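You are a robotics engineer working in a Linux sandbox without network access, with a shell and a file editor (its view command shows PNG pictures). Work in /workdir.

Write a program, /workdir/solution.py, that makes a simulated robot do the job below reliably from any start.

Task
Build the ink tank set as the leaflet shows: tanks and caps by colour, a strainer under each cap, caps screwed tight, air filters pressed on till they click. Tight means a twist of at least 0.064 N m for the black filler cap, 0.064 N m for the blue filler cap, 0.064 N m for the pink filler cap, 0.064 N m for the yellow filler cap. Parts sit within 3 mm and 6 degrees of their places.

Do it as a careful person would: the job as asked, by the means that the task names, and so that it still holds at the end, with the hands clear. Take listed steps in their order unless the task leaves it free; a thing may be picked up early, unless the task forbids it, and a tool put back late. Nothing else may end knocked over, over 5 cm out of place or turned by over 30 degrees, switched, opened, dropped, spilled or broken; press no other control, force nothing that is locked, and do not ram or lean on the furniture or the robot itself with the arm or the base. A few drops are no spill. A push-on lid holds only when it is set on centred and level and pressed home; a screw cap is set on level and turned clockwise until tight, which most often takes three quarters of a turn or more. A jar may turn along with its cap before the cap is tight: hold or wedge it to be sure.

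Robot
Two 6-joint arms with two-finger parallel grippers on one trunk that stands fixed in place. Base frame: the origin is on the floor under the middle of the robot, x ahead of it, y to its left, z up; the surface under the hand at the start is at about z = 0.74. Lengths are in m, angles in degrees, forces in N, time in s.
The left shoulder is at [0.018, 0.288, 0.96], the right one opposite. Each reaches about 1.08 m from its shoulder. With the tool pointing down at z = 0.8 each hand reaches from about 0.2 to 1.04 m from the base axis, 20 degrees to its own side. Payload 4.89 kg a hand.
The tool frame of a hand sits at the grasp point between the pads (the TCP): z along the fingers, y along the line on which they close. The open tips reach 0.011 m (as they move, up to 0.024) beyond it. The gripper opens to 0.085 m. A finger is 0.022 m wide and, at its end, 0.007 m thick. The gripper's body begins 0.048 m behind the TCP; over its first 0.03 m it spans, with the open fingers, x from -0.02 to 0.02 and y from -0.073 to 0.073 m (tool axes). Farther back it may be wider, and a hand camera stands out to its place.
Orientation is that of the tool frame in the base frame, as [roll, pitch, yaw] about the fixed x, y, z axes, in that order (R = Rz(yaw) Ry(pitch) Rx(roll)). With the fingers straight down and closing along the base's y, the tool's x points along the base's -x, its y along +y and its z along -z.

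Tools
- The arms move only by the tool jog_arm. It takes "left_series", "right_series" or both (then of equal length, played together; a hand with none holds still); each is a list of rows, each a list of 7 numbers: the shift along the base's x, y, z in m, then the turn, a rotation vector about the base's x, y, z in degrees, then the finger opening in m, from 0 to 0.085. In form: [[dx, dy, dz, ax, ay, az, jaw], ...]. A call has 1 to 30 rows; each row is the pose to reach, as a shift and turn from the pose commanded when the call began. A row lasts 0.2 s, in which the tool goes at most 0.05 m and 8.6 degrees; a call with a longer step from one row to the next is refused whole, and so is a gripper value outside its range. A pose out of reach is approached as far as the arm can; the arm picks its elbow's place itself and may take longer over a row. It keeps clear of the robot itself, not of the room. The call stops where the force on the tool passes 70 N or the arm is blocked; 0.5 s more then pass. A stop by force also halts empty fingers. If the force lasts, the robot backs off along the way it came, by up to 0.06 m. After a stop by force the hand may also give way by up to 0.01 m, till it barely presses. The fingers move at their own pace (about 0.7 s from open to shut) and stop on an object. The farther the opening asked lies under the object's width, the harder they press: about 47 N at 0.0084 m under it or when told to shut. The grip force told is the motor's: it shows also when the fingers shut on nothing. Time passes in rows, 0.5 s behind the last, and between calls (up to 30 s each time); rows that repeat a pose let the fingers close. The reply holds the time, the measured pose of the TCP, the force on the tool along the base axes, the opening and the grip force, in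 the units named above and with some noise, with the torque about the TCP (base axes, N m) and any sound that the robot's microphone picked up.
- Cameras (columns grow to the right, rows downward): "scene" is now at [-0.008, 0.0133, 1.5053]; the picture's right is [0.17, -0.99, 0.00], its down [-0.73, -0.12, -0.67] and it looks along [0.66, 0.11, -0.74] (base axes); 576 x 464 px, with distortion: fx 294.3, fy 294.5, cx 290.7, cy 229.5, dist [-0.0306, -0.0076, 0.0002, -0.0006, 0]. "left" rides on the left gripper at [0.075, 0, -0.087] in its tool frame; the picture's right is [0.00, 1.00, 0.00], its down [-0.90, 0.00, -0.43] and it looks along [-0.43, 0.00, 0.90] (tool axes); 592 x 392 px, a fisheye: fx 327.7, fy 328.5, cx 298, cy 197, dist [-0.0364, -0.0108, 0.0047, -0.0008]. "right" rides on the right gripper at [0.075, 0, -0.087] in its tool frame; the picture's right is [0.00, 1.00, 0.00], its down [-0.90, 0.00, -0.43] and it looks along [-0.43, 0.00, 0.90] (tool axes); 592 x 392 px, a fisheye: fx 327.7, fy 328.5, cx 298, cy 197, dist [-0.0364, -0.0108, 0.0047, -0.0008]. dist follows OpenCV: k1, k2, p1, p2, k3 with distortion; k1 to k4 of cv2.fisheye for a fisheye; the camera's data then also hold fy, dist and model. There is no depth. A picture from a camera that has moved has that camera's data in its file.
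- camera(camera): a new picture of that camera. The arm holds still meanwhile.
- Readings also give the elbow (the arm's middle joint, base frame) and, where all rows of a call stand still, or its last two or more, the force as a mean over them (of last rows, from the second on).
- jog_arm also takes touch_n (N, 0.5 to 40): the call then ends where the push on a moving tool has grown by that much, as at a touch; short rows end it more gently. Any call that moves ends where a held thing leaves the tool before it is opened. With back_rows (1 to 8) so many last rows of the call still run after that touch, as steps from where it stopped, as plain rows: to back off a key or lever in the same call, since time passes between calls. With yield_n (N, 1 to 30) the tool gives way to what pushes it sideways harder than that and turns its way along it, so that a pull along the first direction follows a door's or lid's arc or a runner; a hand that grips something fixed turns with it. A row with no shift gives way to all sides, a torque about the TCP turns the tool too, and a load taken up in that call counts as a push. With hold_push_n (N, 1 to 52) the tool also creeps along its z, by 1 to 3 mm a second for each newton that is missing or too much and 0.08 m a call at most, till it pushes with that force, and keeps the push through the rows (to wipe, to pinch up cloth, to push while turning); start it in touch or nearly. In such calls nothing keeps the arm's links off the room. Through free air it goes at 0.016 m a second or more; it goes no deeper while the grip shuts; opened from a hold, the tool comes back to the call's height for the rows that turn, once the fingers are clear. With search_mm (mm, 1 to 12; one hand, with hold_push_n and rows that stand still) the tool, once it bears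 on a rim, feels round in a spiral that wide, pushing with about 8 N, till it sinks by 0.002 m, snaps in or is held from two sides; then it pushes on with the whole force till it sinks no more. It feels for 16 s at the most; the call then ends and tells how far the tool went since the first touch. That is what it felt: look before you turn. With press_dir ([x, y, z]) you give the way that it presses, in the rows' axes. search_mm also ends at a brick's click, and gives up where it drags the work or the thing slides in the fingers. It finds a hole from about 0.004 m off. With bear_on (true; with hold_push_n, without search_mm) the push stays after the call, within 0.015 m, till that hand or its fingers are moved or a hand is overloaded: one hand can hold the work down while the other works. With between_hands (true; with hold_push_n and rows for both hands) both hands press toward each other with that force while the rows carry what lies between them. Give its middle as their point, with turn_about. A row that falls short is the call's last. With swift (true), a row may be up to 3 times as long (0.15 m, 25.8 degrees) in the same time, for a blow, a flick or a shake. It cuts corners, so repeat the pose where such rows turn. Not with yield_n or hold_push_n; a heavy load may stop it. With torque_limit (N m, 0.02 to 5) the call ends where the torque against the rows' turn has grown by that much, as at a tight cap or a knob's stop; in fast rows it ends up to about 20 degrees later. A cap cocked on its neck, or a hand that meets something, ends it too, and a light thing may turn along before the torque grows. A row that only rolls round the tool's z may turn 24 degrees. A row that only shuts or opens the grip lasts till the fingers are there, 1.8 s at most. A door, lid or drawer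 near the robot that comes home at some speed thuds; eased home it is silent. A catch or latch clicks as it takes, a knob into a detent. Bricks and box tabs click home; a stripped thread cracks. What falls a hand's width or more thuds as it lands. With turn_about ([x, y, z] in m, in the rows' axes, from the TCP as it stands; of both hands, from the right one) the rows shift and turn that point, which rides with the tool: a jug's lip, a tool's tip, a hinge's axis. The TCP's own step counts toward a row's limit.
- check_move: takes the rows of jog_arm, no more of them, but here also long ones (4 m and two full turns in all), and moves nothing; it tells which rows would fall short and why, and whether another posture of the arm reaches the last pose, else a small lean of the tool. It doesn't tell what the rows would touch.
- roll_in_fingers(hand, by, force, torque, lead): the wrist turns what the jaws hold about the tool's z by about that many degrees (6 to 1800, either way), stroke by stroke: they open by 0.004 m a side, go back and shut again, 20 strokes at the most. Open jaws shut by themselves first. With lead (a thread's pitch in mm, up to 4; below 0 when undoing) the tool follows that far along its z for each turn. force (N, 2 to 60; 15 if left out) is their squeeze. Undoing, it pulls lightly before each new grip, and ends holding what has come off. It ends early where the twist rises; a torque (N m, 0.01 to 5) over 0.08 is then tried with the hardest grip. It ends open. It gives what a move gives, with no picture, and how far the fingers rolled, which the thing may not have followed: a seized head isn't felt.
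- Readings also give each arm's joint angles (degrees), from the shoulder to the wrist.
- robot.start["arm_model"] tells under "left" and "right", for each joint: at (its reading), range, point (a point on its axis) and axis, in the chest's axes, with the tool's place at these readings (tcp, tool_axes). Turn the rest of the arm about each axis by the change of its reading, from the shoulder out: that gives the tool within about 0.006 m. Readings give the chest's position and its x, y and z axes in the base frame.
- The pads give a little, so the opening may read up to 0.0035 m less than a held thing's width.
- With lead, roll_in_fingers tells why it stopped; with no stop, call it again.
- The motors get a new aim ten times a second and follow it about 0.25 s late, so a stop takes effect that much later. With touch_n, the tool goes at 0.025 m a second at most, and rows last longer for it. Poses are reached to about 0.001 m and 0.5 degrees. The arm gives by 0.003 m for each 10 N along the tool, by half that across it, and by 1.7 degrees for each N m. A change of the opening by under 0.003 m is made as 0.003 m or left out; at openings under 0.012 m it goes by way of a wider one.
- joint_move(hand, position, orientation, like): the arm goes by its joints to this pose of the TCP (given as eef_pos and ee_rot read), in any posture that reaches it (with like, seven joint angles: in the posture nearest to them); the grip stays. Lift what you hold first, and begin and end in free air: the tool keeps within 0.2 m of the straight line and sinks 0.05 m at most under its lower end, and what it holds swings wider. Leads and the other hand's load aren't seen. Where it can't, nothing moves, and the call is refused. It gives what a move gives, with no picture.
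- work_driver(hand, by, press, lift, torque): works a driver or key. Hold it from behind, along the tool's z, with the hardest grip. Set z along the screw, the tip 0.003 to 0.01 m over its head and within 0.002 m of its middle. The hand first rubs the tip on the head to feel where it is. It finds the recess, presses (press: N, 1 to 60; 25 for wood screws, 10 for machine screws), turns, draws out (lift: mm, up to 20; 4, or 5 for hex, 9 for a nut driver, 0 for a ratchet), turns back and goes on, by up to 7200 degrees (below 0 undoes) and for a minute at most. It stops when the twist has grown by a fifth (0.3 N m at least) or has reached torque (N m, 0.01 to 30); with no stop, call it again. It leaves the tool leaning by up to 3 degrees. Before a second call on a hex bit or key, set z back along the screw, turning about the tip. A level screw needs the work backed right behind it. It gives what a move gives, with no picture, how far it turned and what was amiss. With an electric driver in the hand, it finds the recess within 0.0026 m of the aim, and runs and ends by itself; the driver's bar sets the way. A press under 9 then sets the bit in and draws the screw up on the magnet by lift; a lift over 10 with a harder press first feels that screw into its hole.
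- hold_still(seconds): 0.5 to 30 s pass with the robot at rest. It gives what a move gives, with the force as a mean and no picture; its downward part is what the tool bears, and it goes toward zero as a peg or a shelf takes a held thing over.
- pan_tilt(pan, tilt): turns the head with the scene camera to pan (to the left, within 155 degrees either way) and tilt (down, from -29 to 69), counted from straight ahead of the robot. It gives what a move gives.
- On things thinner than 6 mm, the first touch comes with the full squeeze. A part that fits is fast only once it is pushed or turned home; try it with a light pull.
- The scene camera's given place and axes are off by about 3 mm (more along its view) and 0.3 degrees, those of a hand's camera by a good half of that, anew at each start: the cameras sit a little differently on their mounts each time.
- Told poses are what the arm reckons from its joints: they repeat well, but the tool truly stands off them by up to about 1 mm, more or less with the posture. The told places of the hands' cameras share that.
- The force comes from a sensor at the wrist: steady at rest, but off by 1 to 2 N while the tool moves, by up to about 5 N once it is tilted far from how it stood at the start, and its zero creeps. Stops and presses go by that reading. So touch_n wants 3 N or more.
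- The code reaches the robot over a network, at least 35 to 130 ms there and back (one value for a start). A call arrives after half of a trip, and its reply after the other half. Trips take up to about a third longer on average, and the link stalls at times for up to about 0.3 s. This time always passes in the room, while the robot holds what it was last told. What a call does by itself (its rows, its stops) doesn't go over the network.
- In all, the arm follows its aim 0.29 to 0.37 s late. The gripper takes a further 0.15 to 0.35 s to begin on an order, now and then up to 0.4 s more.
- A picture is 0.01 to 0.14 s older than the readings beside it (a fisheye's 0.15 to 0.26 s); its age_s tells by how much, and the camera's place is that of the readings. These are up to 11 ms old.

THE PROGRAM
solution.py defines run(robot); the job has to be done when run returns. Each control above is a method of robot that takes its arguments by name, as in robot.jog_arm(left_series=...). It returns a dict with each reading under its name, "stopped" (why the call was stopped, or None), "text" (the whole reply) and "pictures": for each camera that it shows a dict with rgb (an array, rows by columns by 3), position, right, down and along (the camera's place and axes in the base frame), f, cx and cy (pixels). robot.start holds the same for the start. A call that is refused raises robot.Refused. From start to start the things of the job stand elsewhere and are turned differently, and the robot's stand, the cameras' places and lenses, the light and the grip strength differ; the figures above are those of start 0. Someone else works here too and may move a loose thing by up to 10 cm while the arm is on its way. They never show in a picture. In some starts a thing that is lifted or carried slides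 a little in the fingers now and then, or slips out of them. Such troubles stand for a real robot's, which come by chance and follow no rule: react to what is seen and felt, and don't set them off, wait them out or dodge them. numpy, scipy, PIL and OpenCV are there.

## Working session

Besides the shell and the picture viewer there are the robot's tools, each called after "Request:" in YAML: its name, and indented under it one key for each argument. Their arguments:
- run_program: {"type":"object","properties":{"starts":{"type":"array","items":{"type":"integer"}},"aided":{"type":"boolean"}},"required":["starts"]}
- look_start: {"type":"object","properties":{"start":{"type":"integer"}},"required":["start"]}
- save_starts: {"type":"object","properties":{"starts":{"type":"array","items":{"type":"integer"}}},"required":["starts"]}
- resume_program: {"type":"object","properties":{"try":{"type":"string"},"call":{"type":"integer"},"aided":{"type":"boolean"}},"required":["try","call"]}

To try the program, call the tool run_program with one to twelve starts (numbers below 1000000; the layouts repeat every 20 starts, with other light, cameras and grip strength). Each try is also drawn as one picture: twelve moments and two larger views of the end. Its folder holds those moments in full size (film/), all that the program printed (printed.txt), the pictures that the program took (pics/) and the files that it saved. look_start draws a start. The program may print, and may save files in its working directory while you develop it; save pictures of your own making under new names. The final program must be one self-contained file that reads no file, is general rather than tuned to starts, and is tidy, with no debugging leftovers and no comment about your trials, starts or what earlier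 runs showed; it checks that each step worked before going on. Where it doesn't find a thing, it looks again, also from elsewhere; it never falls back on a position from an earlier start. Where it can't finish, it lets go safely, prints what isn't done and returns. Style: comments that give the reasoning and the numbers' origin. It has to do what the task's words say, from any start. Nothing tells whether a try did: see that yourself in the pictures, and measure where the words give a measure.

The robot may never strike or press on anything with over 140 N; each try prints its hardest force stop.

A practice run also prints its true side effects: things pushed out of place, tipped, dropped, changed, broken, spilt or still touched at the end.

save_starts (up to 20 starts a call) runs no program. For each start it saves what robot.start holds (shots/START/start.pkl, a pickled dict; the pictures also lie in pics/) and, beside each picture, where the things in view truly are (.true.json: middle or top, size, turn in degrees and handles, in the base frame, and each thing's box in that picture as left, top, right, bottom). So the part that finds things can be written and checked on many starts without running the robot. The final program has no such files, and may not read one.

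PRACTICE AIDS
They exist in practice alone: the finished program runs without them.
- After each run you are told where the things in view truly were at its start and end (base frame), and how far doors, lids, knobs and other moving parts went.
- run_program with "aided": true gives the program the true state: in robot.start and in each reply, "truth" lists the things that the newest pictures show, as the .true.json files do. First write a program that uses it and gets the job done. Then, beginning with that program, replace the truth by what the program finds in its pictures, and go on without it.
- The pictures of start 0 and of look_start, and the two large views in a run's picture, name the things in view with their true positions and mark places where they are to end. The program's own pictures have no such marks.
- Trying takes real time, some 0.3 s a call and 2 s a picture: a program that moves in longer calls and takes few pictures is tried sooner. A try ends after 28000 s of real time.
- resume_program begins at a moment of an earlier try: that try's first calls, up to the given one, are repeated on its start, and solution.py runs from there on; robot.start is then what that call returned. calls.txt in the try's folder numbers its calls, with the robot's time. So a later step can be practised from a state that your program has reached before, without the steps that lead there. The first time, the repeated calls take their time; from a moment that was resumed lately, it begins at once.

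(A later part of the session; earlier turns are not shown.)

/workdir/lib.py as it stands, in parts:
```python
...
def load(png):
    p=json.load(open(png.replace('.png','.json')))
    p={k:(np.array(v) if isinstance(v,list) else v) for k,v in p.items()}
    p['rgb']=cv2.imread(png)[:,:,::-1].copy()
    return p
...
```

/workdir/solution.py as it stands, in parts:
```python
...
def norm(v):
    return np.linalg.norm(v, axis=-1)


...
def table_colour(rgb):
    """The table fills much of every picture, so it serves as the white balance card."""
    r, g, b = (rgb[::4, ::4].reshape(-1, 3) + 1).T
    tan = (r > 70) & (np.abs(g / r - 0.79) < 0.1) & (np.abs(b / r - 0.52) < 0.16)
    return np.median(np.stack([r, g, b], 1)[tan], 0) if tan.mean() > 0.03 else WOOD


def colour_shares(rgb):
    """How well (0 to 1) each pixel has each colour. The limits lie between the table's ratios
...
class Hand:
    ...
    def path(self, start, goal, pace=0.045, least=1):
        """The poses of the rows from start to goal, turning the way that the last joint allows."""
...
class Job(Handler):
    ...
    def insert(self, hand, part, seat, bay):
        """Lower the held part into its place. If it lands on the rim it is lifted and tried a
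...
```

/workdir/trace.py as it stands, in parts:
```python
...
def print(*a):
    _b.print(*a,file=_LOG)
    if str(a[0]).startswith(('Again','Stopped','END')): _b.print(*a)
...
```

Request:
run_program:
  starts: [84,85,86,87,88,89,96,97,98,99,101,103]
  aided: false

```text
start 84: the program ran to its end; ended at 1080 s after 521 calls; force stops 0; side effects: none; picture: runs/030_start84/film.png
truly, at the start (base frame, m): tank holder middle [0.662, 0.179, 0.754], turned -21.0 degrees; black ink tank middle [0.661, 0.59, 0.786], turned 139.0 degrees; ink strainer middle [0.917, -0.023, 0.752], turned 168.0 degrees; blue ink tank middle [0.545, 0.31, 0.786], turned 5.0 degrees; ink strainer middle [0.713, -0.199, 0.752], turned 56.0 degrees; pink ink tank middle [0.818, 0.548, 0.786], turned 162.0 degrees; ink strainer middle [0.72, -0.117, 0.752], turned -167.0 degrees; yellow ink tank middle [0.574, 0.419, 0.786], turned 71.0 degrees; ink strainer middle [0.973, -0.135, 0.752], turned 115.0 degrees; tank cover plate middle [0.714, 0.429, 0.754], turned -101.0 degrees; black filler cap middle [0.629, -0.169, 0.752], turned -170.0 degrees; air filter middle [0.702, 0.048, 0.75], turned 41.0 degrees; blue filler cap middle [0.533, -0.258, 0.752], turned -164.0 degrees; air filter middle [0.652, -0.051, 0.75], turned -113.0 degrees; pink filler cap middle [0.549, 0.048, 0.752], turned -42.0 degrees; air filter middle [0.673, -0.097, 0.75], turned -87.0 degrees
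truly, at the end (base frame, m): tank holder middle [0.662, 0.178, 0.754], turned -21.0 degrees; black ink tank middle [0.592, 0.214, 0.794], turned -22.0 degrees; blue ink tank middle [0.641, 0.196, 0.794], turned -21.0 degrees; pink ink tank middle [0.69, 0.177, 0.794], turned -21.0 degrees; yellow ink tank middle [0.738, 0.159, 0.794], turned -21.0 degrees; tank cover plate middle [0.666, 0.186, 0.82], turned -21.0 degrees; black filler cap middle [0.588, 0.204, 0.838], turned -72.0 degrees; air filter middle [0.599, 0.231, 0.834], turned 125.0 degrees; blue filler cap middle [0.637, 0.186, 0.838], turned -50.0 degrees; air filter middle [0.647, 0.213, 0.834], turned -13.0 degrees; pink filler cap middle [0.686, 0.167, 0.838], turned 62.0 degrees; air filter middle [0.696, 0.194, 0.834], turned 12.0 degrees; yellow filler cap middle [0.734, 0.149, 0.838], turned 75.0 degrees; air filter middle [0.745, 0.176, 0.834], turned -61.0 degrees; cover rest middle [0.714, 0.429, 0.746], turned -101.0 degrees
Again, since the strainer isn't where it was

start 85: the program ran to its end; ended at 1243 s after 602 calls; force stops 0; side effects: none; picture: runs/030_start85/film.png
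truly, at the start (base frame, m): tank holder middle [0.804, 0.121, 0.754], turned -65.0 degrees; black ink tank middle [0.646, 0.43, 0.786], turned 163.0 degrees; ink strainer middle [0.879, -0.068, 0.752], turned -101.0 degrees; blue ink tank middle [0.6, 0.21, 0.786], turned -14.0 degrees; ink strainer middle [0.76, -0.241, 0.752], turned 30.0 degrees; pink ink tank middle [0.742, 0.499, 0.786], turned 77.0 degrees; ink strainer middle [0.82, -0.16, 0.753], turned -93.0 degrees; yellow ink tank middle [0.646, 0.344, 0.786], turned 74.0 degrees; ink strainer middle [0.897, -0.303, 0.752], turned -121.0 degrees; tank cover plate middle [0.874, 0.388, 0.754], turned -65.0 degrees; black filler cap middle [0.746, -0.187, 0.752], turned -54.0 degrees; air filter middle [0.664, -0.064, 0.75], turned 28.0 degrees; blue filler cap middle [0.636, -0.349, 0.752], turned 80.0 degrees; air filter middle [0.691, -0.131, 0.75], turned -62.0 degrees; pink filler cap middle [0.607, 0.077, 0.752], turned -147.0 degrees; air filter middle [0.763, -0.131, 0.75], turned -94.0 degrees
truly, at the end (base frame, m): tank holder middle [0.805, 0.121, 0.754], turned -65.0 degrees; black ink tank middle [0.78, 0.195, 0.794], turned -65.0 degrees; blue ink tank middle [0.802, 0.148, 0.794], turned -66.0 degrees; pink ink tank middle [0.824, 0.1, 0.794], turned -65.0 degrees; yellow ink tank middle [0.846, 0.054, 0.794], turned -66.0 degrees; tank cover plate middle [0.813, 0.124, 0.82], turned -65.0 degrees; black filler cap middle [0.77, 0.191, 0.838], turned 0.0 degrees; air filter middle [0.797, 0.203, 0.834], turned 83.0 degrees; blue filler cap middle [0.792, 0.143, 0.838], turned 149.0 degrees; air filter middle [0.819, 0.155, 0.834], turned -6.0 degrees; pink filler cap middle [0.814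, 0.096, 0.838], turned -104.0 degrees; air filter middle [0.841, 0.108, 0.834], turned -39.0 degrees; yellow filler cap middle [0.836, 0.049, 0.838], turned -155.0 degrees; air filter middle [0.862, 0.061, 0.834], turned 159.0 degrees
Again, since the strainer isn't where it was

start 86: the program ran to its end; ended at 1150 s after 547 calls; force stops 0; side effects: none; picture: runs/030_start86/film.png
truly, at the start (base frame, m): tank holder middle [0.646, 0.095, 0.754], turned -23.0 degrees; black ink tank middle [0.539, 0.46, 0.786], turned 61.0 degrees; blue ink tank middle [0.578, 0.362, 0.786], turned -115.0 degrees; ink strainer middle [0.733, -0.133, 0.752], turned -164.0 degrees; pink ink tank middle [0.668, 0.619, 0.786], turned -38.0 degrees; ink strainer middle [0.7, -0.331, 0.752], turned -121.0 degrees; yellow ink tank middle [0.576, 0.282, 0.786], turned -136.0 degrees; ink strainer middle [0.918, -0.288, 0.752], turned 25.0 degrees; tank cover plate middle [0.815, 0.372, 0.754], turned -100.0 degrees; black filler cap middle [0.593, -0.144, 0.752], turned 168.0 degrees; air filter middle [0.683, -0.075, 0.75], turned 160.0 degrees; blue filler cap middle [0.532, -0.191, 0.752], turned -56.0 degrees; air filter middle [0.771, -0.06, 0.75], turned 57.0 degrees; pink filler cap middle [0.516, -0.053, 0.752], turned 131.0 degrees; air filter middle [0.69, -0.157, 0.75], turned -74.0 degrees; yellow filler cap middle [0.611, -0.284, 0.752], turned -65.0 degrees
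truly, at the end (base frame, m): tank holder middle [0.646, 0.095, 0.754], turned -23.0 degrees; black ink tank middle [0.578, 0.133, 0.794], turned -23.0 degrees; blue ink tank middle [0.626, 0.113, 0.794], turned -23.0 degrees; pink ink tank middle [0.673, 0.093, 0.794], turned -23.0 degrees; yellow ink tank middle [0.721, 0.072, 0.794], turned -23.0 degrees; tank cover plate middle [0.65, 0.102, 0.82], turned -23.0 degrees; black filler cap middle [0.574, 0.123, 0.838], turned -95.0 degrees; air filter middle [0.585, 0.15, 0.834], turned -103.0 degrees; blue filler cap middle [0.621, 0.103, 0.838], turned 55.0 degrees; air filter middle [0.68, 0.11, 0.834], turned -160.0 degrees; pink filler cap middle [0.669, 0.083, 0.838], turned -132.0 degrees; air filter middle [0.633, 0.129, 0.834], turned 23.0 degrees; yellow filler cap middle [0.717, 0.062, 0.838], turned 48.0 degrees; air filter middle [0.728, 0.089, 0.834], turned 147.0 degrees

start 87: the program ran to its end; ended at 1091 s after 527 calls; force stops 0; side effects: none; picture: runs/030_start87/film.png
truly, at the start (base frame, m): tank holder middle [0.685, 0.165, 0.754], turned 1.0 degrees; black ink tank middle [0.56, 0.513, 0.786], turned -12.0 degrees; ink strainer middle [0.679, 0.019, 0.752], turned -72.0 degrees; blue ink tank middle [0.542, 0.32, 0.786], turned 72.0 degrees; ink strainer middle [0.779, -0.006, 0.753], turned -105.0 degrees; pink ink tank middle [0.549, 0.602, 0.786], turned 87.0 degrees; ink strainer middle [0.659, -0.148, 0.752], turned -156.0 degrees; yellow ink tank middle [0.688, 0.325, 0.786], turned 126.0 degrees; ink strainer middle [0.796, -0.177, 0.752], turned 153.0 degrees; tank cover plate middle [0.728, 0.519, 0.754], turned -118.0 degrees; black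 filler cap middle [0.511, 0.06, 0.752], turned 8.0 degrees; air filter middle [0.559, 0.007, 0.75], turned -12.0 degrees; blue filler cap middle [0.493, -0.177, 0.752], turned 167.0 degrees; air filter middle [0.531, -0.029, 0.75], turned 171.0 degrees; pink filler cap middle [0.559, 0.078, 0.752], turned 91.0 degrees; air filter middle [0.492, -0.067, 0.75], turned 176.0 degrees
truly, at the end (base frame, m): tank holder middle [0.686, 0.165, 0.754], turned 1.0 degrees; black ink tank middle [0.607, 0.173, 0.794], turned 1.0 degrees; blue ink tank middle [0.659, 0.174, 0.794], turned 1.0 degrees; pink ink tank middle [0.711, 0.174, 0.794], turned 0.0 degrees; yellow ink tank middle [0.763, 0.176, 0.794], turned 1.0 degrees; tank cover plate middle [0.685, 0.175, 0.82], turned 1.0 degrees; black filler cap middle [0.607, 0.162, 0.838], turned -61.0 degrees; air filter middle [0.607, 0.191, 0.834], turned -70.0 degrees; blue filler cap middle [0.659, 0.163, 0.838], turned 125.0 degrees; air filter middle [0.659, 0.192, 0.834], turned 113.0 degrees; pink filler cap middle [0.712, 0.163, 0.838], turned -15.0 degrees; air filter middle [0.711, 0.192, 0.834], turned 117.0 degrees; yellow filler cap middle [0.763, 0.165, 0.838], turned 136.0 degrees; air filter middle [0.763, 0.194, 0.834], turned 73.0 degrees; cover rest middle [0.728, 0.519, 0.746], turned -118.0 degrees
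Again, since the pink tank slipped out of the fingers
Again, since the pink tank isn't where it was

start 88: the program ran to its end; ended at 1053 s after 509 calls; force stops 0; side effects: none; picture: runs/030_start88/film.png
truly, at the start (base frame, m): tank holder middle [0.747, 0.236, 0.754], turned 63.0 degrees; black ink tank middle [0.604, 0.484, 0.786], turned 20.0 degrees; ink strainer middle [0.923, 0.01, 0.752], turned -139.0 degrees; blue ink tank middle [0.601, 0.276, 0.786], turned -132.0 degrees; pink ink tank middle [0.72, 0.608, 0.786], turned 149.0 degrees; ink strainer middle [0.773, -0.12, 0.752], turned 115.0 degrees; yellow ink tank middle [0.749, 0.43, 0.786], turned -169.0 degrees; ink strainer middle [0.915, -0.145, 0.752], turned 22.0 degrees; tank cover plate middle [0.868, 0.494, 0.754], turned -106.0 degrees; black filler cap middle [0.745, 0.028, 0.752], turned -91.0 degrees; air filter middle [0.731, -0.046, 0.75], turned 113.0 degrees; blue filler cap middle [0.588, -0.194, 0.752], turned -11.0 degrees; air filter middle [0.693, -0.048, 0.75], turned -18.0 degrees; pink filler cap middle [0.593, 0.12, 0.752], turned 125.0 degrees; air filter middle [0.696, -0.128, 0.75], turned -74.0 degrees; yellow filler cap middle [0.637, -0.116, 0.752], turned -145.0 degrees
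truly, at the end (base frame, m): tank holder middle [0.748, 0.236, 0.754], turned 63.0 degrees; black ink tank middle [0.704, 0.17, 0.794], turned 63.0 degrees; blue ink tank middle [0.728, 0.216, 0.794], turned 63.0 degrees; pink ink tank middle [0.752, 0.263, 0.794], turned 63.0 degrees; yellow ink tank middle [0.774, 0.309, 0.794], turned 63.0 degrees; tank cover plate middle [0.739, 0.239, 0.82], turned 63.0 degrees; black filler cap middle [0.714, 0.165, 0.838], turned -104.0 degrees; air filter middle [0.712, 0.224, 0.834], turned 116.0 degrees; blue filler cap middle [0.738, 0.211, 0.838], turned 7.0 degrees; air filter middle [0.688, 0.178, 0.834], turned -15.0 degrees; pink filler cap middle [0.762, 0.258, 0.838], turned 121.0 degrees; air filter middle [0.736, 0.271, 0.834], turned -71.0 degrees; yellow filler cap middle [0.784, 0.304, 0.838], turned -141.0 degrees; air filter middle [0.758, 0.317, 0.834], turned -18.0 degrees

start 89: the program ran to its end; ended at 1068 s after 528 calls; force stops 0; side effects: none; picture: runs/030_start89/film.png
truly, at the start (base frame, m): tank holder middle [0.639, 0.114, 0.754], turned -4.0 degrees; black ink tank middle [0.542, 0.486, 0.786], turned -120.0 degrees; ink strainer middle [0.629, -0.04, 0.752], turned -83.0 degrees; blue ink tank middle [0.547, 0.237, 0.786], turned -139.0 degrees; ink strainer middle [0.738, -0.133, 0.753], turned -14.0 degrees; pink ink tank middle [0.662, 0.604, 0.786], turned -171.0 degrees; ink strainer middle [0.802, -0.135, 0.752], turned -10.0 degrees; yellow ink tank middle [0.596, 0.344, 0.786], turned -109.0 degrees; ink strainer middle [0.803, -0.264, 0.752], turned 31.0 degrees; tank cover plate middle [0.832, 0.421, 0.754], turned -89.0 degrees; black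 filler cap middle [0.539, -0.068, 0.752], turned 76.0 degrees; air filter middle [0.5, 0.094, 0.75], turned -117.0 degrees; blue filler cap middle [0.594, -0.31, 0.752], turned 155.0 degrees; air filter middle [0.612, -0.116, 0.75], turned 72.0 degrees; pink filler cap middle [0.505, -0.136, 0.752], turned 154.0 degrees; air filter middle [0.659, -0.174, 0.75], turned -66.0 degrees
truly, at the end (base frame, m): tank holder middle [0.639, 0.114, 0.754], turned -4.0 degrees; black ink tank middle [0.563, 0.128, 0.794], turned -4.0 degrees; blue ink tank middle [0.614, 0.124, 0.794], turned -4.0 degrees; pink ink tank middle [0.666, 0.121, 0.794], turned -4.0 degrees; yellow ink tank middle [0.718, 0.117, 0.794], turned -5.0 degrees; tank cover plate middle [0.64, 0.123, 0.82], turned -4.0 degrees; black filler cap middle [0.562, 0.117, 0.838], turned 19.0 degrees; air filter middle [0.564, 0.146, 0.834], turned 149.0 degrees; blue filler cap middle [0.613, 0.113, 0.838], turned 103.0 degrees; air filter middle [0.615, 0.142, 0.834], turned 8.0 degrees; pink filler cap middle [0.666, 0.11, 0.838], turned 111.0 degrees; air filter middle [0.719, 0.135, 0.834], turned -130.0 degrees; yellow filler cap middle [0.717, 0.106, 0.838], turned -62.0 degrees; air filter middle [0.668, 0.139, 0.834], turned 117.0 degrees
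Again, since the yellow tank slipped out of the fingers
Again, since the strainer isn't where it was

start 96: the program ran to its end; ended at 1047 s after 528 calls; force stops 0; side effects: none; picture: runs/030_start96/film.png
truly, at the start (base frame, m): tank holder middle [0.619, 0.178, 0.754], turned -1.0 degrees; black ink tank middle [0.518, 0.399, 0.786], turned -26.0 degrees; ink strainer middle [0.757, 0.055, 0.752], turned -93.0 degrees; blue ink tank middle [0.602, 0.321, 0.786], turned 89.0 degrees; ink strainer middle [0.708, -0.147, 0.753], turned -178.0 degrees; pink ink tank middle [0.676, 0.613, 0.786], turned 168.0 degrees; ink strainer middle [0.779, -0.192, 0.752], turned 161.0 degrees; yellow ink tank middle [0.661, 0.435, 0.786], turned 87.0 degrees; ink strainer middle [0.843, -0.289, 0.752], turned -102.0 degrees; tank cover plate middle [0.778, 0.416, 0.754], turned -94.0 degrees; black filler cap middle [0.511, -0.152, 0.752], turned -126.0 degrees; air filter middle [0.498, 0.011, 0.75], turned 13.0 degrees; blue filler cap middle [0.516, -0.291, 0.752], turned 83.0 degrees; air filter middle [0.528, -0.236, 0.75], turned 20.0 degrees; pink filler cap middle [0.482, -0.066, 0.752], turned -20.0 degrees; air filter middle [0.59, -0.247, 0.75], turned -75.0 degrees
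truly, at the end (base frame, m): tank holder middle [0.619, 0.178, 0.754], turned -1.0 degrees; black ink tank middle [0.542, 0.189, 0.794], turned -1.0 degrees; blue ink tank middle [0.594, 0.187, 0.794], turned -1.0 degrees; pink ink tank middle [0.646, 0.186, 0.794], turned -1.0 degrees; yellow ink tank middle [0.698, 0.186, 0.794], turned -1.0 degrees; tank cover plate middle [0.62, 0.187, 0.82], turned -1.0 degrees; black filler cap middle [0.542, 0.178, 0.838], turned -172.0 degrees; air filter middle [0.542, 0.207, 0.834], turned -48.0 degrees; blue filler cap middle [0.594, 0.176, 0.838], turned 36.0 degrees; air filter middle [0.594, 0.205, 0.834], turned -26.0 degrees; pink filler cap middle [0.645, 0.175, 0.838], turned -82.0 degrees; air filter middle [0.646, 0.204, 0.834], turned -121.0 degrees; yellow filler cap middle [0.698, 0.175, 0.838], turned 36.0 degrees; air filter middle [0.698, 0.204, 0.834], turned 152.0 degrees

start 97: the program ran to its end; ended at 902 s after 456 calls; force stops 0; side effects: none; picture: runs/030_start97/film.png
truly, at the start (base frame, m): tank holder middle [0.56, 0.189, 0.754], turned 161.0 degrees; black ink tank middle [0.426, 0.434, 0.786], turned 2.0 degrees; ink strainer middle [0.599, 0.02, 0.752], turned 16.0 degrees; blue ink tank middle [0.508, 0.308, 0.786], turned -85.0 degrees; ink strainer middle [0.575, -0.044, 0.752], turned -6.0 degrees; pink ink tank middle [0.475, 0.534, 0.786], turned 138.0 degrees; ink strainer middle [0.646, -0.126, 0.752], turned -110.0 degrees; yellow ink tank middle [0.441, 0.338, 0.786], turned -7.0 degrees; ink strainer middle [0.589, -0.234, 0.752], turned 122.0 degrees; tank cover plate middle [0.627, 0.459, 0.754], turned -64.0 degrees; black filler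 cap middle [0.405, -0.126, 0.752], turned 62.0 degrees; air filter middle [0.494, 0.069, 0.75], turned 6.0 degrees; blue filler cap middle [0.43, -0.23, 0.752], turned -1.0 degrees; air filter middle [0.567, -0.128, 0.75], turned 109.0 degrees; pink filler cap middle [0.484, -0.023, 0.752], turned 56.0 degrees; air filter middle [0.546, -0.084, 0.75], turned -108.0 degrees
truly, at the end (base frame, m): tank holder middle [0.56, 0.188, 0.754], turned 161.0 degrees; black ink tank middle [0.632, 0.154, 0.794], turned 161.0 degrees; blue ink tank middle [0.582, 0.171, 0.794], turned 161.0 degrees; pink ink tank middle [0.533, 0.188, 0.794], turned 160.0 degrees; yellow ink tank middle [0.483, 0.205, 0.794], turned 161.0 degrees; tank cover plate middle [0.557, 0.179, 0.82], turned 161.0 degrees; black filler cap middle [0.635, 0.164, 0.838], turned -174.0 degrees; air filter middle [0.626, 0.137, 0.834], turned 120.0 degrees; blue filler cap middle [0.586, 0.182, 0.838], turned 115.0 degrees; air filter middle [0.527, 0.171, 0.834], turned -120.0 degrees; pink filler cap middle [0.536, 0.199, 0.838], turned 157.0 degrees; air filter middle [0.576, 0.154, 0.834], turned -7.0 degrees; yellow filler cap middle [0.487, 0.215, 0.838], turned 45.0 degrees; air filter middle [0.478, 0.188, 0.834], turned 172.0 degrees; cover rest middle [0.627, 0.459, 0.746], turned -64.0 degrees

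start 98: the program ran to its end; ended at 1083 s after 527 calls; force stops 0; side effects: none; picture: runs/030_start98/film.png
truly, at the start (base frame, m): tank holder middle [0.611, 0.121, 0.754], turned -18.0 degrees; black ink tank middle [0.527, 0.535, 0.786], turned -90.0 degrees; ink strainer middle [0.63, 0.018, 0.752], turned 108.0 degrees; blue ink tank middle [0.586, 0.306, 0.786], turned 40.0 degrees; ink strainer middle [0.769, 0.046, 0.752], turned 88.0 degrees; pink ink tank middle [0.636, 0.618, 0.786], turned -21.0 degrees; ink strainer middle [0.73, -0.116, 0.753], turned -90.0 degrees; yellow ink tank middle [0.613, 0.466, 0.786], turned 42.0 degrees; ink strainer middle [0.783, -0.24, 0.752], turned -100.0 degrees; tank cover plate middle [0.714, 0.426, 0.754], turned -96.0 degrees; black filler cap middle [0.48, -0.012, 0.752], turned 89.0 degrees; air filter middle [0.467, 0.028, 0.75], turned 1.0 degrees; blue filler cap middle [0.635, -0.202, 0.752], turned -120.0 degrees; air filter middle [0.66, -0.061, 0.75], turned -149.0 degrees; pink filler cap middle [0.575, -0.074, 0.752], turned 85.0 degrees; air filter middle [0.559, -0.033, 0.75], turned -95.0 degrees
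truly, at the end (base frame, m): tank holder middle [0.612, 0.12, 0.754], turned -18.0 degrees; black ink tank middle [0.54, 0.153, 0.794], turned -18.0 degrees; blue ink tank middle [0.59, 0.137, 0.794], turned -18.0 degrees; pink ink tank middle [0.639, 0.121, 0.794], turned -18.0 degrees; yellow ink tank middle [0.689, 0.105, 0.794], turned -18.0 degrees; tank cover plate middle [0.615, 0.129, 0.82], turned -18.0 degrees; black filler cap middle [0.537, 0.142, 0.838], turned -170.0 degrees; air filter middle [0.694, 0.122, 0.834], turned 56.0 degrees; blue filler cap middle [0.586, 0.126, 0.838], turned -3.0 degrees; air filter middle [0.645, 0.138, 0.834], turned -46.0 degrees; pink filler cap middle [0.636, 0.11, 0.838], turned -129.0 degrees; air filter middle [0.546, 0.17, 0.834], turned 8.0 degrees; yellow filler cap middle [0.685, 0.094, 0.838], turned -6.0 degrees; air filter middle [0.595, 0.154, 0.834], turned 106.0 degrees
Again, since the yellow cap isn't where it was
Again, since the air filter slipped out of the fingers

start 99: the program ran to its end; ended at 899 s after 469 calls; force stops 0; side effects: none; picture: runs/030_start99/film.png
truly, at the start (base frame, m): tank holder middle [0.664, 0.254, 0.754], turned -98.0 degrees; black ink tank middle [0.514, 0.444, 0.786], turned -131.0 degrees; ink strainer middle [0.605, 0.086, 0.752], turned 50.0 degrees; blue ink tank middle [0.538, 0.233, 0.786], turned 5.0 degrees; ink strainer middle [0.684, 0.002, 0.752], turned -92.0 degrees; pink ink tank middle [0.579, 0.601, 0.786], turned 44.0 degrees; ink strainer middle [0.696, -0.109, 0.752], turned 38.0 degrees; yellow ink tank middle [0.497, 0.343, 0.786], turned -36.0 degrees; ink strainer middle [0.636, -0.193, 0.752], turned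 129.0 degrees; tank cover plate middle [0.733, 0.501, 0.754], turned -95.0 degrees; black filler cap middle [0.473, -0.09, 0.752], turned -87.0 degrees; air filter middle [0.661, 0.111, 0.75], turned -44.0 degrees; blue filler cap middle [0.485, -0.24, 0.752], turned -167.0 degrees; air filter middle [0.512, 0.052, 0.75], turned 139.0 degrees; pink filler cap middle [0.471, 0.118, 0.752], turned -20.0 degrees; air filter middle [0.516, -0.123, 0.75], turned -8.0 degrees
truly, at the end (base frame, m): tank holder middle [0.664, 0.254, 0.754], turned -98.0 degrees; black ink tank middle [0.684, 0.33, 0.794], turned -99.0 degrees; blue ink tank middle [0.676, 0.278, 0.794], turned -99.0 degrees; pink ink tank middle [0.668, 0.227, 0.794], turned -99.0 degrees; yellow ink tank middle [0.661, 0.176, 0.794], turned -98.0 degrees; tank cover plate middle [0.672, 0.252, 0.82], turned -98.0 degrees; black filler cap middle [0.673, 0.332, 0.838], turned -51.0 degrees; air filter middle [0.694, 0.276, 0.834], turned -142.0 degrees; blue filler cap middle [0.665, 0.28, 0.838], turned -131.0 degrees; air filter middle [0.702, 0.327, 0.834], turned 160.0 degrees; pink filler cap middle [0.658, 0.229, 0.838], turned -13.0 degrees; air filter middle [0.686, 0.225, 0.834], turned 28.0 degrees; yellow filler cap middle [0.65, 0.177, 0.838], turned -34.0 degrees; air filter middle [0.679, 0.173, 0.834], turned 25.0 degrees; cover rest middle [0.733, 0.501, 0.746], turned -95.0 degrees

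start 101: the program ran to its end; ended at 1055 s after 526 calls; force stops 0; side effects: none; picture: runs/030_start101/film.png
truly, at the start (base frame, m): tank holder middle [0.593, 0.132, 0.754], turned 108.0 degrees; black ink tank middle [0.461, 0.421, 0.786], turned 46.0 degrees; ink strainer middle [0.58, -0.029, 0.752], turned 110.0 degrees; blue ink tank middle [0.399, 0.173, 0.786], turned -176.0 degrees; ink strainer middle [0.7, -0.078, 0.752], turned 113.0 degrees; pink ink tank middle [0.46, 0.536, 0.786], turned -133.0 degrees; ink strainer middle [0.63, -0.216, 0.753], turned -90.0 degrees; yellow ink tank middle [0.389, 0.276, 0.786], turned 50.0 degrees; ink strainer middle [0.7, -0.16, 0.752], turned 5.0 degrees; tank cover plate middle [0.636, 0.409, 0.754], turned -85.0 degrees; black filler cap middle [0.362, -0.163, 0.752], turned -24.0 degrees; air filter middle [0.58, -0.075, 0.75], turned 48.0 degrees; blue filler cap middle [0.394, -0.302, 0.752], turned -83.0 degrees; air filter middle [0.538, -0.039, 0.75], turned 163.0 degrees; pink filler cap middle [0.427, 0.011, 0.752], turned -174.0 degrees; air filter middle [0.449, -0.18, 0.75], turned 136.0 degrees
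truly, at the end (base frame, m): tank holder middle [0.593, 0.131, 0.754], turned 108.0 degrees; black ink tank middle [0.609, 0.054, 0.794], turned 108.0 degrees; blue ink tank middle [0.593, 0.104, 0.794], turned 108.0 degrees; pink ink tank middle [0.576, 0.153, 0.794], turned 108.0 degrees; yellow ink tank middle [0.561, 0.203, 0.794], turned 108.0 degrees; tank cover plate middle [0.585, 0.129, 0.82], turned 108.0 degrees; black filler cap middle [0.619, 0.058, 0.838], turned 40.0 degrees; air filter middle [0.559, 0.148, 0.834], turned 96.0 degrees; blue filler cap middle [0.604, 0.107, 0.838], turned -79.0 degrees; air filter middle [0.592, 0.049, 0.834], turned -165.0 degrees; pink filler cap middle [0.587, 0.157, 0.838], turned -123.0 degrees; air filter middle [0.576, 0.098, 0.834], turned -160.0 degrees; yellow filler cap middle [0.571, 0.206, 0.838], turned 14.0 degrees; air filter middle [0.543, 0.197, 0.834], turned -1.0 degrees; cover rest middle [0.636, 0.409, 0.746], turned -85.0 degrees
Again, since the strainer slipped out of the fingers

start 103: the program ran to its end; ended at 1075 s after 515 calls; force stops 0; side effects: none; picture: runs/030_start103/film.png
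truly, at the start (base frame, m): tank holder middle [0.811, 0.201, 0.754], turned 54.0 degrees; black ink tank middle [0.661, 0.513, 0.786], turned 101.0 degrees; ink strainer middle [0.884, -0.002, 0.752], turned -11.0 degrees; blue ink tank middle [0.661, 0.393, 0.786], turned 97.0 degrees; ink strainer middle [0.759, -0.141, 0.752], turned 10.0 degrees; pink ink tank middle [0.614, 0.599, 0.786], turned 151.0 degrees; ink strainer middle [0.71, -0.153, 0.752], turned -23.0 degrees; yellow ink tank middle [0.757, 0.462, 0.786], turned -73.0 degrees; ink strainer middle [0.892, -0.151, 0.752], turned 158.0 degrees; tank cover plate middle [0.88, 0.436, 0.754], turned -88.0 degrees; black filler cap middle [0.766, 0.034, 0.752], turned 114.0 degrees; air filter middle [0.637, 0.098, 0.75], turned 147.0 degrees; blue filler cap middle [0.624, -0.139, 0.752], turned 60.0 degrees; air filter middle [0.683, -0.05, 0.75], turned 27.0 degrees; pink filler cap middle [0.605, -0.034, 0.752], turned -27.0 degrees; air filter middle [0.69, -0.211, 0.75], turned 148.0 degrees
truly, at the end (base frame, m): tank holder middle [0.811, 0.201, 0.754], turned 55.0 degrees; black ink tank middle [0.759, 0.142, 0.794], turned 54.0 degrees; blue ink tank middle [0.789, 0.184, 0.794], turned 54.0 degrees; pink ink tank middle [0.82, 0.227, 0.794], turned 55.0 degrees; yellow ink tank middle [0.849, 0.269, 0.794], turned 55.0 degrees; tank cover plate middle [0.803, 0.206, 0.82], turned 55.0 degrees; black filler cap middle [0.768, 0.135, 0.838], turned 108.0 degrees; air filter middle [0.744, 0.152, 0.834], turned 126.0 degrees; blue filler cap middle [0.798, 0.178, 0.838], turned 58.0 degrees; air filter middle [0.775, 0.195, 0.834], turned 22.0 degrees; pink filler cap middle [0.828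, 0.221, 0.838], turned -31.0 degrees; air filter middle [0.805, 0.237, 0.834], turned 143.0 degrees; yellow filler cap middle [0.858, 0.263, 0.838], turned 149.0 degrees; air filter middle [0.834, 0.279, 0.834], turned 18.0 degrees
```

View /workdir/runs/030_start87/film.png

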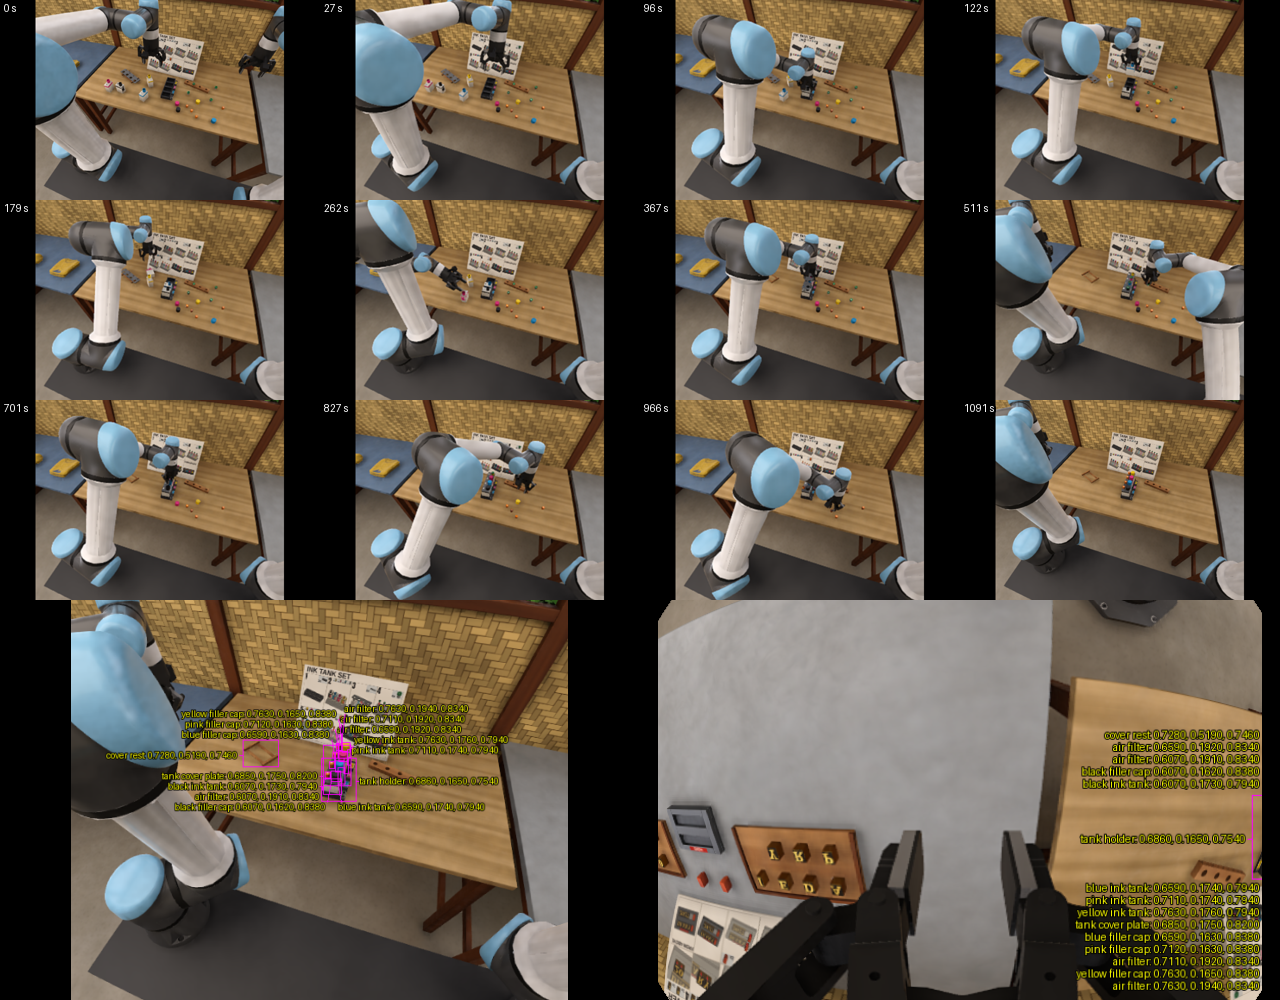

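View /workdir/runs/030_start101/film.png

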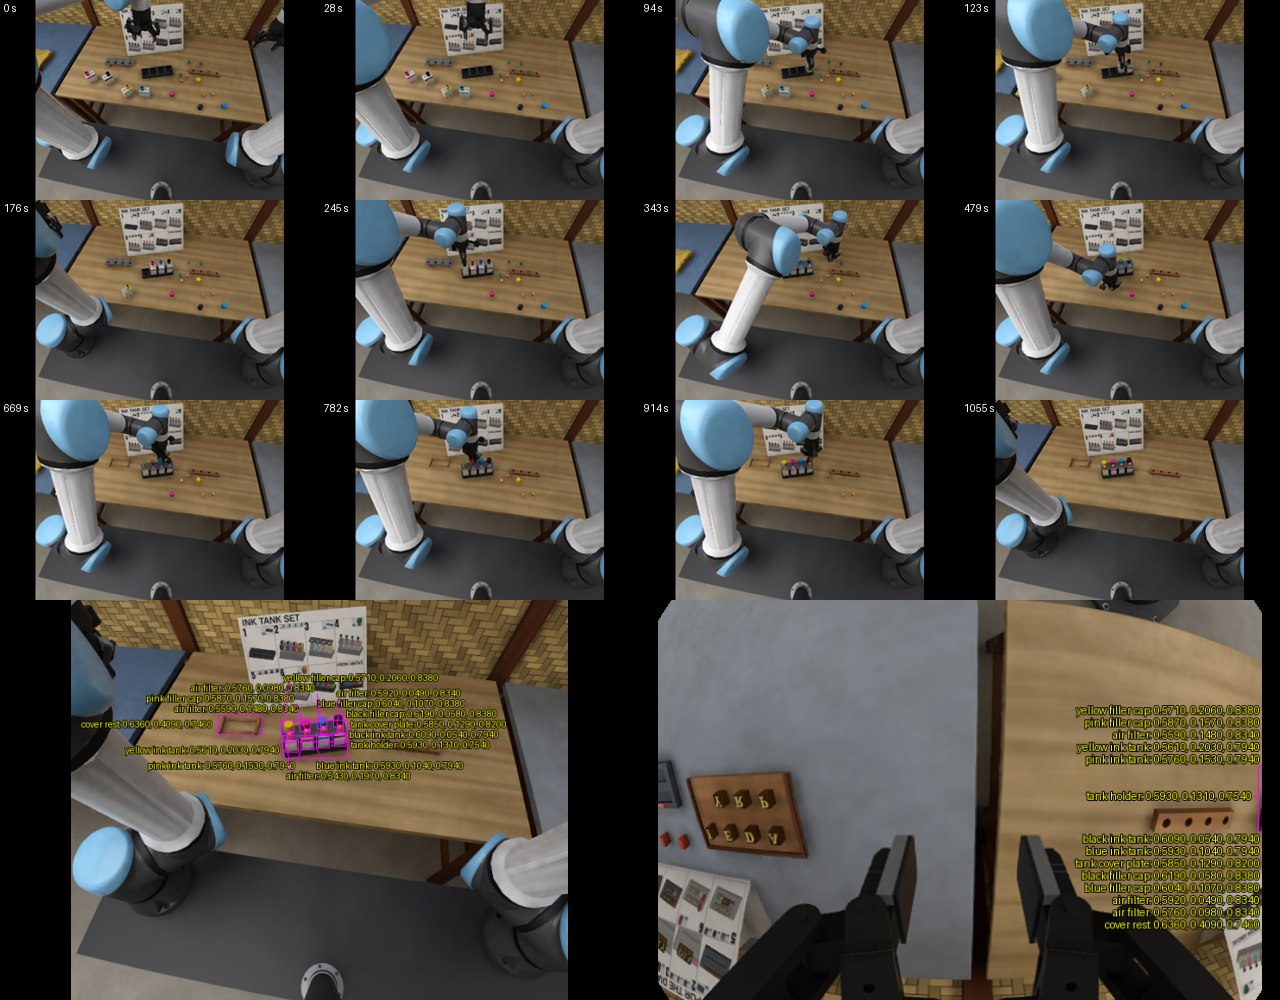

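```bash
cd /workdir && md5sum solution.py && ls runs/030_start101 && ls runs/030_start101/film && ls runs/030_start101/pics | tail -5 && for d in runs/030_*; do echo "== $d"; cat $d/printed.txt | head -8; done; sed -n 1,12p runs/030_start101/calls.txt | cut -c1-260
```

```text
0a37f78811774a1a5e00590bc813302b  solution.py
calls.txt
film
film.png
pics
printed.txt
solution.py
00_0s.png
01_28s.png
02_94s.png
03_123s.png
04_176s.png
05_245s.png
06_343s.png
07_479s.png
08_669s.png
09_782s.png
10_914s.png
11_1055s.png
562_left.png
565_left.json
565_left.png
577_left.json
577_left.png
== runs/030_start101
Again, since the strainer slipped out of the fingers
== runs/030_start103
== runs/030_start84
Again, since the strainer isn't where it was
== runs/030_start85
Again, since the strainer isn't where it was
== runs/030_start86
== runs/030_start87
Again, since the pink tank slipped out of the fingers
Again, since the pink tank isn't where it was
== runs/030_start88
== runs/030_start89
Again, since the yellow tank slipped out of the fingers
Again, since the strainer isn't where it was
== runs/030_start96
== runs/030_start97
== runs/030_start98
Again, since the yellow cap isn't where it was
Again, since the air filter slipped out of the fingers
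== runs/030_start99
1 3.3 s jog_arm
2 5.9 s jog_arm
3 6.1 s camera
4 6.2 s camera
5 8.8 s jog_arm
6 8.9 s camera
7 11.3 s jog_arm
8 11.3 s camera
9 15.5 s jog_arm
10 17.5 s jog_arm
11 17.6 s camera
12 20.1 s jog_arm
```

```bash
cd /workdir && cat > /tmp/final_check.py <<'EOF'
import numpy as np
# end truth as reported by run 030: holder (x, y, yaw); tanks K C M Y; plate; caps K C M Y; filters
T = {
84: ((.662,.178,-21), [(.592,.214),(.641,.196),(.69,.177),(.738,.159)], (.666,.186), [(.588,.204),(.637,.186),(.686,.167),(.734,.149)], [(.599,.231),(.647,.213),(.696,.194),(.745,.176)]),
85: ((.805,.121,-65), [(.78,.195),(.802,.148),(.824,.1),(.846,.054)], (.813,.124), [(.77,.191),(.792,.143),(.814,.096),(.836,.049)], [(.797,.203),(.819,.155),(.841,.108),(.862,.061)]),
86: ((.646,.095,-23), [(.578,.133),(.626,.113),(.673,.093),(.721,.072)], (.65,.102), [(.574,.123),(.621,.103),(.669,.083),(.717,.062)], [(.585,.15),(.68,.11),(.633,.129),(.728,.089)]),
87: ((.686,.165,1), [(.607,.173),(.659,.174),(.711,.174),(.763,.176)], (.685,.175), [(.607,.162),(.659,.163),(.712,.163),(.763,.165)], [(.607,.191),(.659,.192),(.711,.192),(.763,.194)]),
88: ((.748,.236,63), [(.704,.17),(.728,.216),(.752,.263),(.774,.309)], (.739,.239), [(.714,.165),(.738,.211),(.762,.258),(.784,.304)], [(.712,.224),(.688,.178),(.736,.271),(.758,.317)]),
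89: ((.639,.114,-4), [(.563,.128),(.614,.124),(.666,.121),(.718,.117)], (.64,.123), [(.562,.117),(.613,.113),(.666,.11),(.717,.106)], [(.564,.146),(.615,.142),(.719,.135),(.668,.139)]),
96: ((.619,.178,-1), [(.542,.189),(.594,.187),(.646,.186),(.698,.186)], (.62,.187), [(.542,.178),(.594,.176),(.645,.175),(.698,.175)], [(.542,.207),(.594,.205),(.646,.204),(.698,.204)]),
97: ((.56,.188,161), [(.632,.154),(.582,.171),(.533,.188),(.483,.205)], (.557,.179), [(.635,.164),(.586,.182),(.536,.199),(.487,.215)], [(.626,.137),(.527,.171),(.576,.154),(.478,.188)]),
98: ((.612,.12,-18), [(.54,.153),(.59,.137),(.639,.121),(.689,.105)], (.615,.129), [(.537,.142),(.586,.126),(.636,.11),(.685,.094)], [(.694,.122),(.645,.138),(.546,.17),(.595,.154)]),
99: ((.664,.254,-98), [(.684,.33),(.676,.278),(.668,.227),(.661,.176)], (.672,.252), [(.673,.332),(.665,.28),(.658,.229),(.65,.177)], [(.694,.276),(.702,.327),(.686,.225),(.679,.173)]),
101: ((.593,.131,108), [(.609,.054),(.593,.104),(.576,.153),(.561,.203)], (.585,.129), [(.619,.058),(.604,.107),(.587,.157),(.571,.206)], [(.559,.148),(.592,.049),(.576,.098),(.543,.197)]),
103: ((.811,.201,55), [(.759,.142),(.789,.184),(.82,.227),(.849,.269)], (.803,.206), [(.768,.135),(.798,.178),(.828,.221),(.858,.263)], [(.744,.152),(.775,.195),(.805,.237),(.834,.279)]),
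}
B = np.array([-78,-26,26,78.])
for s,(h,t,p,c,f) in T.items():
    a=np.radians(h[2]); R=np.array([[np.cos(a),-np.sin(a)],[np.sin(a),np.cos(a)]])
    loc=lambda q:(np.atleast_2d(q)-h[:2])@R*1000-[0,9]
    F=loc(f); F=F[np.argsort(F[:,0])]
    off=lambda q,x,y: np.linalg.norm(q-np.c_[x,np.full(len(x),y)],axis=1).max()
    print(s,"worst offset mm: tanks %.1f plate %.1f caps %.1f filters %.1f"%(off(loc(t),B,0),off(loc(p),[0],0),off(loc(c),B,-11),off(F,B,18)))
EOF
python3 /tmp/final_check.py
python3 - <<'EOF'
import glob, json, os, sys, numpy as np, cv2
sys.path.insert(0,'/workdir')
H={84:(.662,.178),85:(.805,.121),86:(.646,.095),87:(.686,.165),88:(.748,.236),89:(.639,.114),96:(.619,.178),97:(.56,.188),98:(.612,.12),99:(.664,.254),101:(.593,.131),103:(.811,.201)}
import solution as S
rowsA,rowsB=[],[]
for s in H:
    pics=sorted(glob.glob(f'/workdir/runs/030_start{s}/pics/*_left.png')+glob.glob(f'/workdir/runs/030_start{s}/pics/*_right.png'),key=lambda p:int(os.path.basename(p).split('_')[0]))
    best=None
    for p in pics:
        j=json.load(open(p[:-4]+'.json'))
        pos=np.array(j['position'])
        if np.hypot(*(pos[:2]-H[s]))>0.16 or pos[2]>1.02: continue
        rgb=cv2.imread(p)[...,::-1].astype(np.float32)
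        rgb*=S.WOOD/S.table_colour(rgb)
        g=(S.colour_shares(cv2.GaussianBlur(rgb,(0,0),.7))['green']>.5).astype(np.uint8)
        n,_,st,_=cv2.connectedComponentsWithStats(g)
        areas=np.sort(st[1:,cv2.CC_STAT_AREA])[::-1]
        k=areas[3] if len(areas)>3 else 0
        if best is None or k>best[0]: best=(k,p)
    for rows,p in ((rowsA,best[1]),(rowsB,pics[-1])):
        im=cv2.resize(cv2.imread(p),(444,294),interpolation=cv2.INTER_AREA)
        cv2.putText(im,f'{s} {os.path.basename(p)}',(5,16),0,.5,(0,255,255),1)
        rows.append(im)
for name,rows in (('check030_strainers',rowsA),('check030_end',rowsB)):
    cv2.imwrite(f'/workdir/{name}.png',np.vstack([np.hstack(rows[i:i+4]) for i in (0,4,8)]))
print(len(pics))
EOF
```

```text
84 worst offset mm: tanks 0.6 plate 0.9 caps 0.8 filters 0.9
85 worst offset mm: tanks 1.2 plate 0.8 caps 0.7 filters 1.1
86 worst offset mm: tanks 0.9 plate 1.4 caps 0.9 filters 1.1
87 worst offset mm: tanks 1.0 plate 1.3 caps 1.2 filters 0.8
88 worst offset mm: tanks 1.5 plate 1.5 caps 1.3 filters 1.6
89 worst offset mm: tanks 1.3 plate 0.4 caps 1.2 filters 1.2
96 worst offset mm: tanks 1.0 plate 0.8 caps 1.2 filters 0.8
97 worst offset mm: tanks 1.2 plate 0.5 caps 1.0 filters 1.0
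98 worst offset mm: tanks 0.7 plate 0.5 caps 0.7 filters 0.7
99 worst offset mm: tanks 1.3 plate 1.2 caps 1.2 filters 1.2
101 worst offset mm: tanks 0.9 plate 1.0 caps 1.1 filters 0.8
103 worst offset mm: tanks 1.5 plate 0.6 caps 1.0 filters 1.4
93
```

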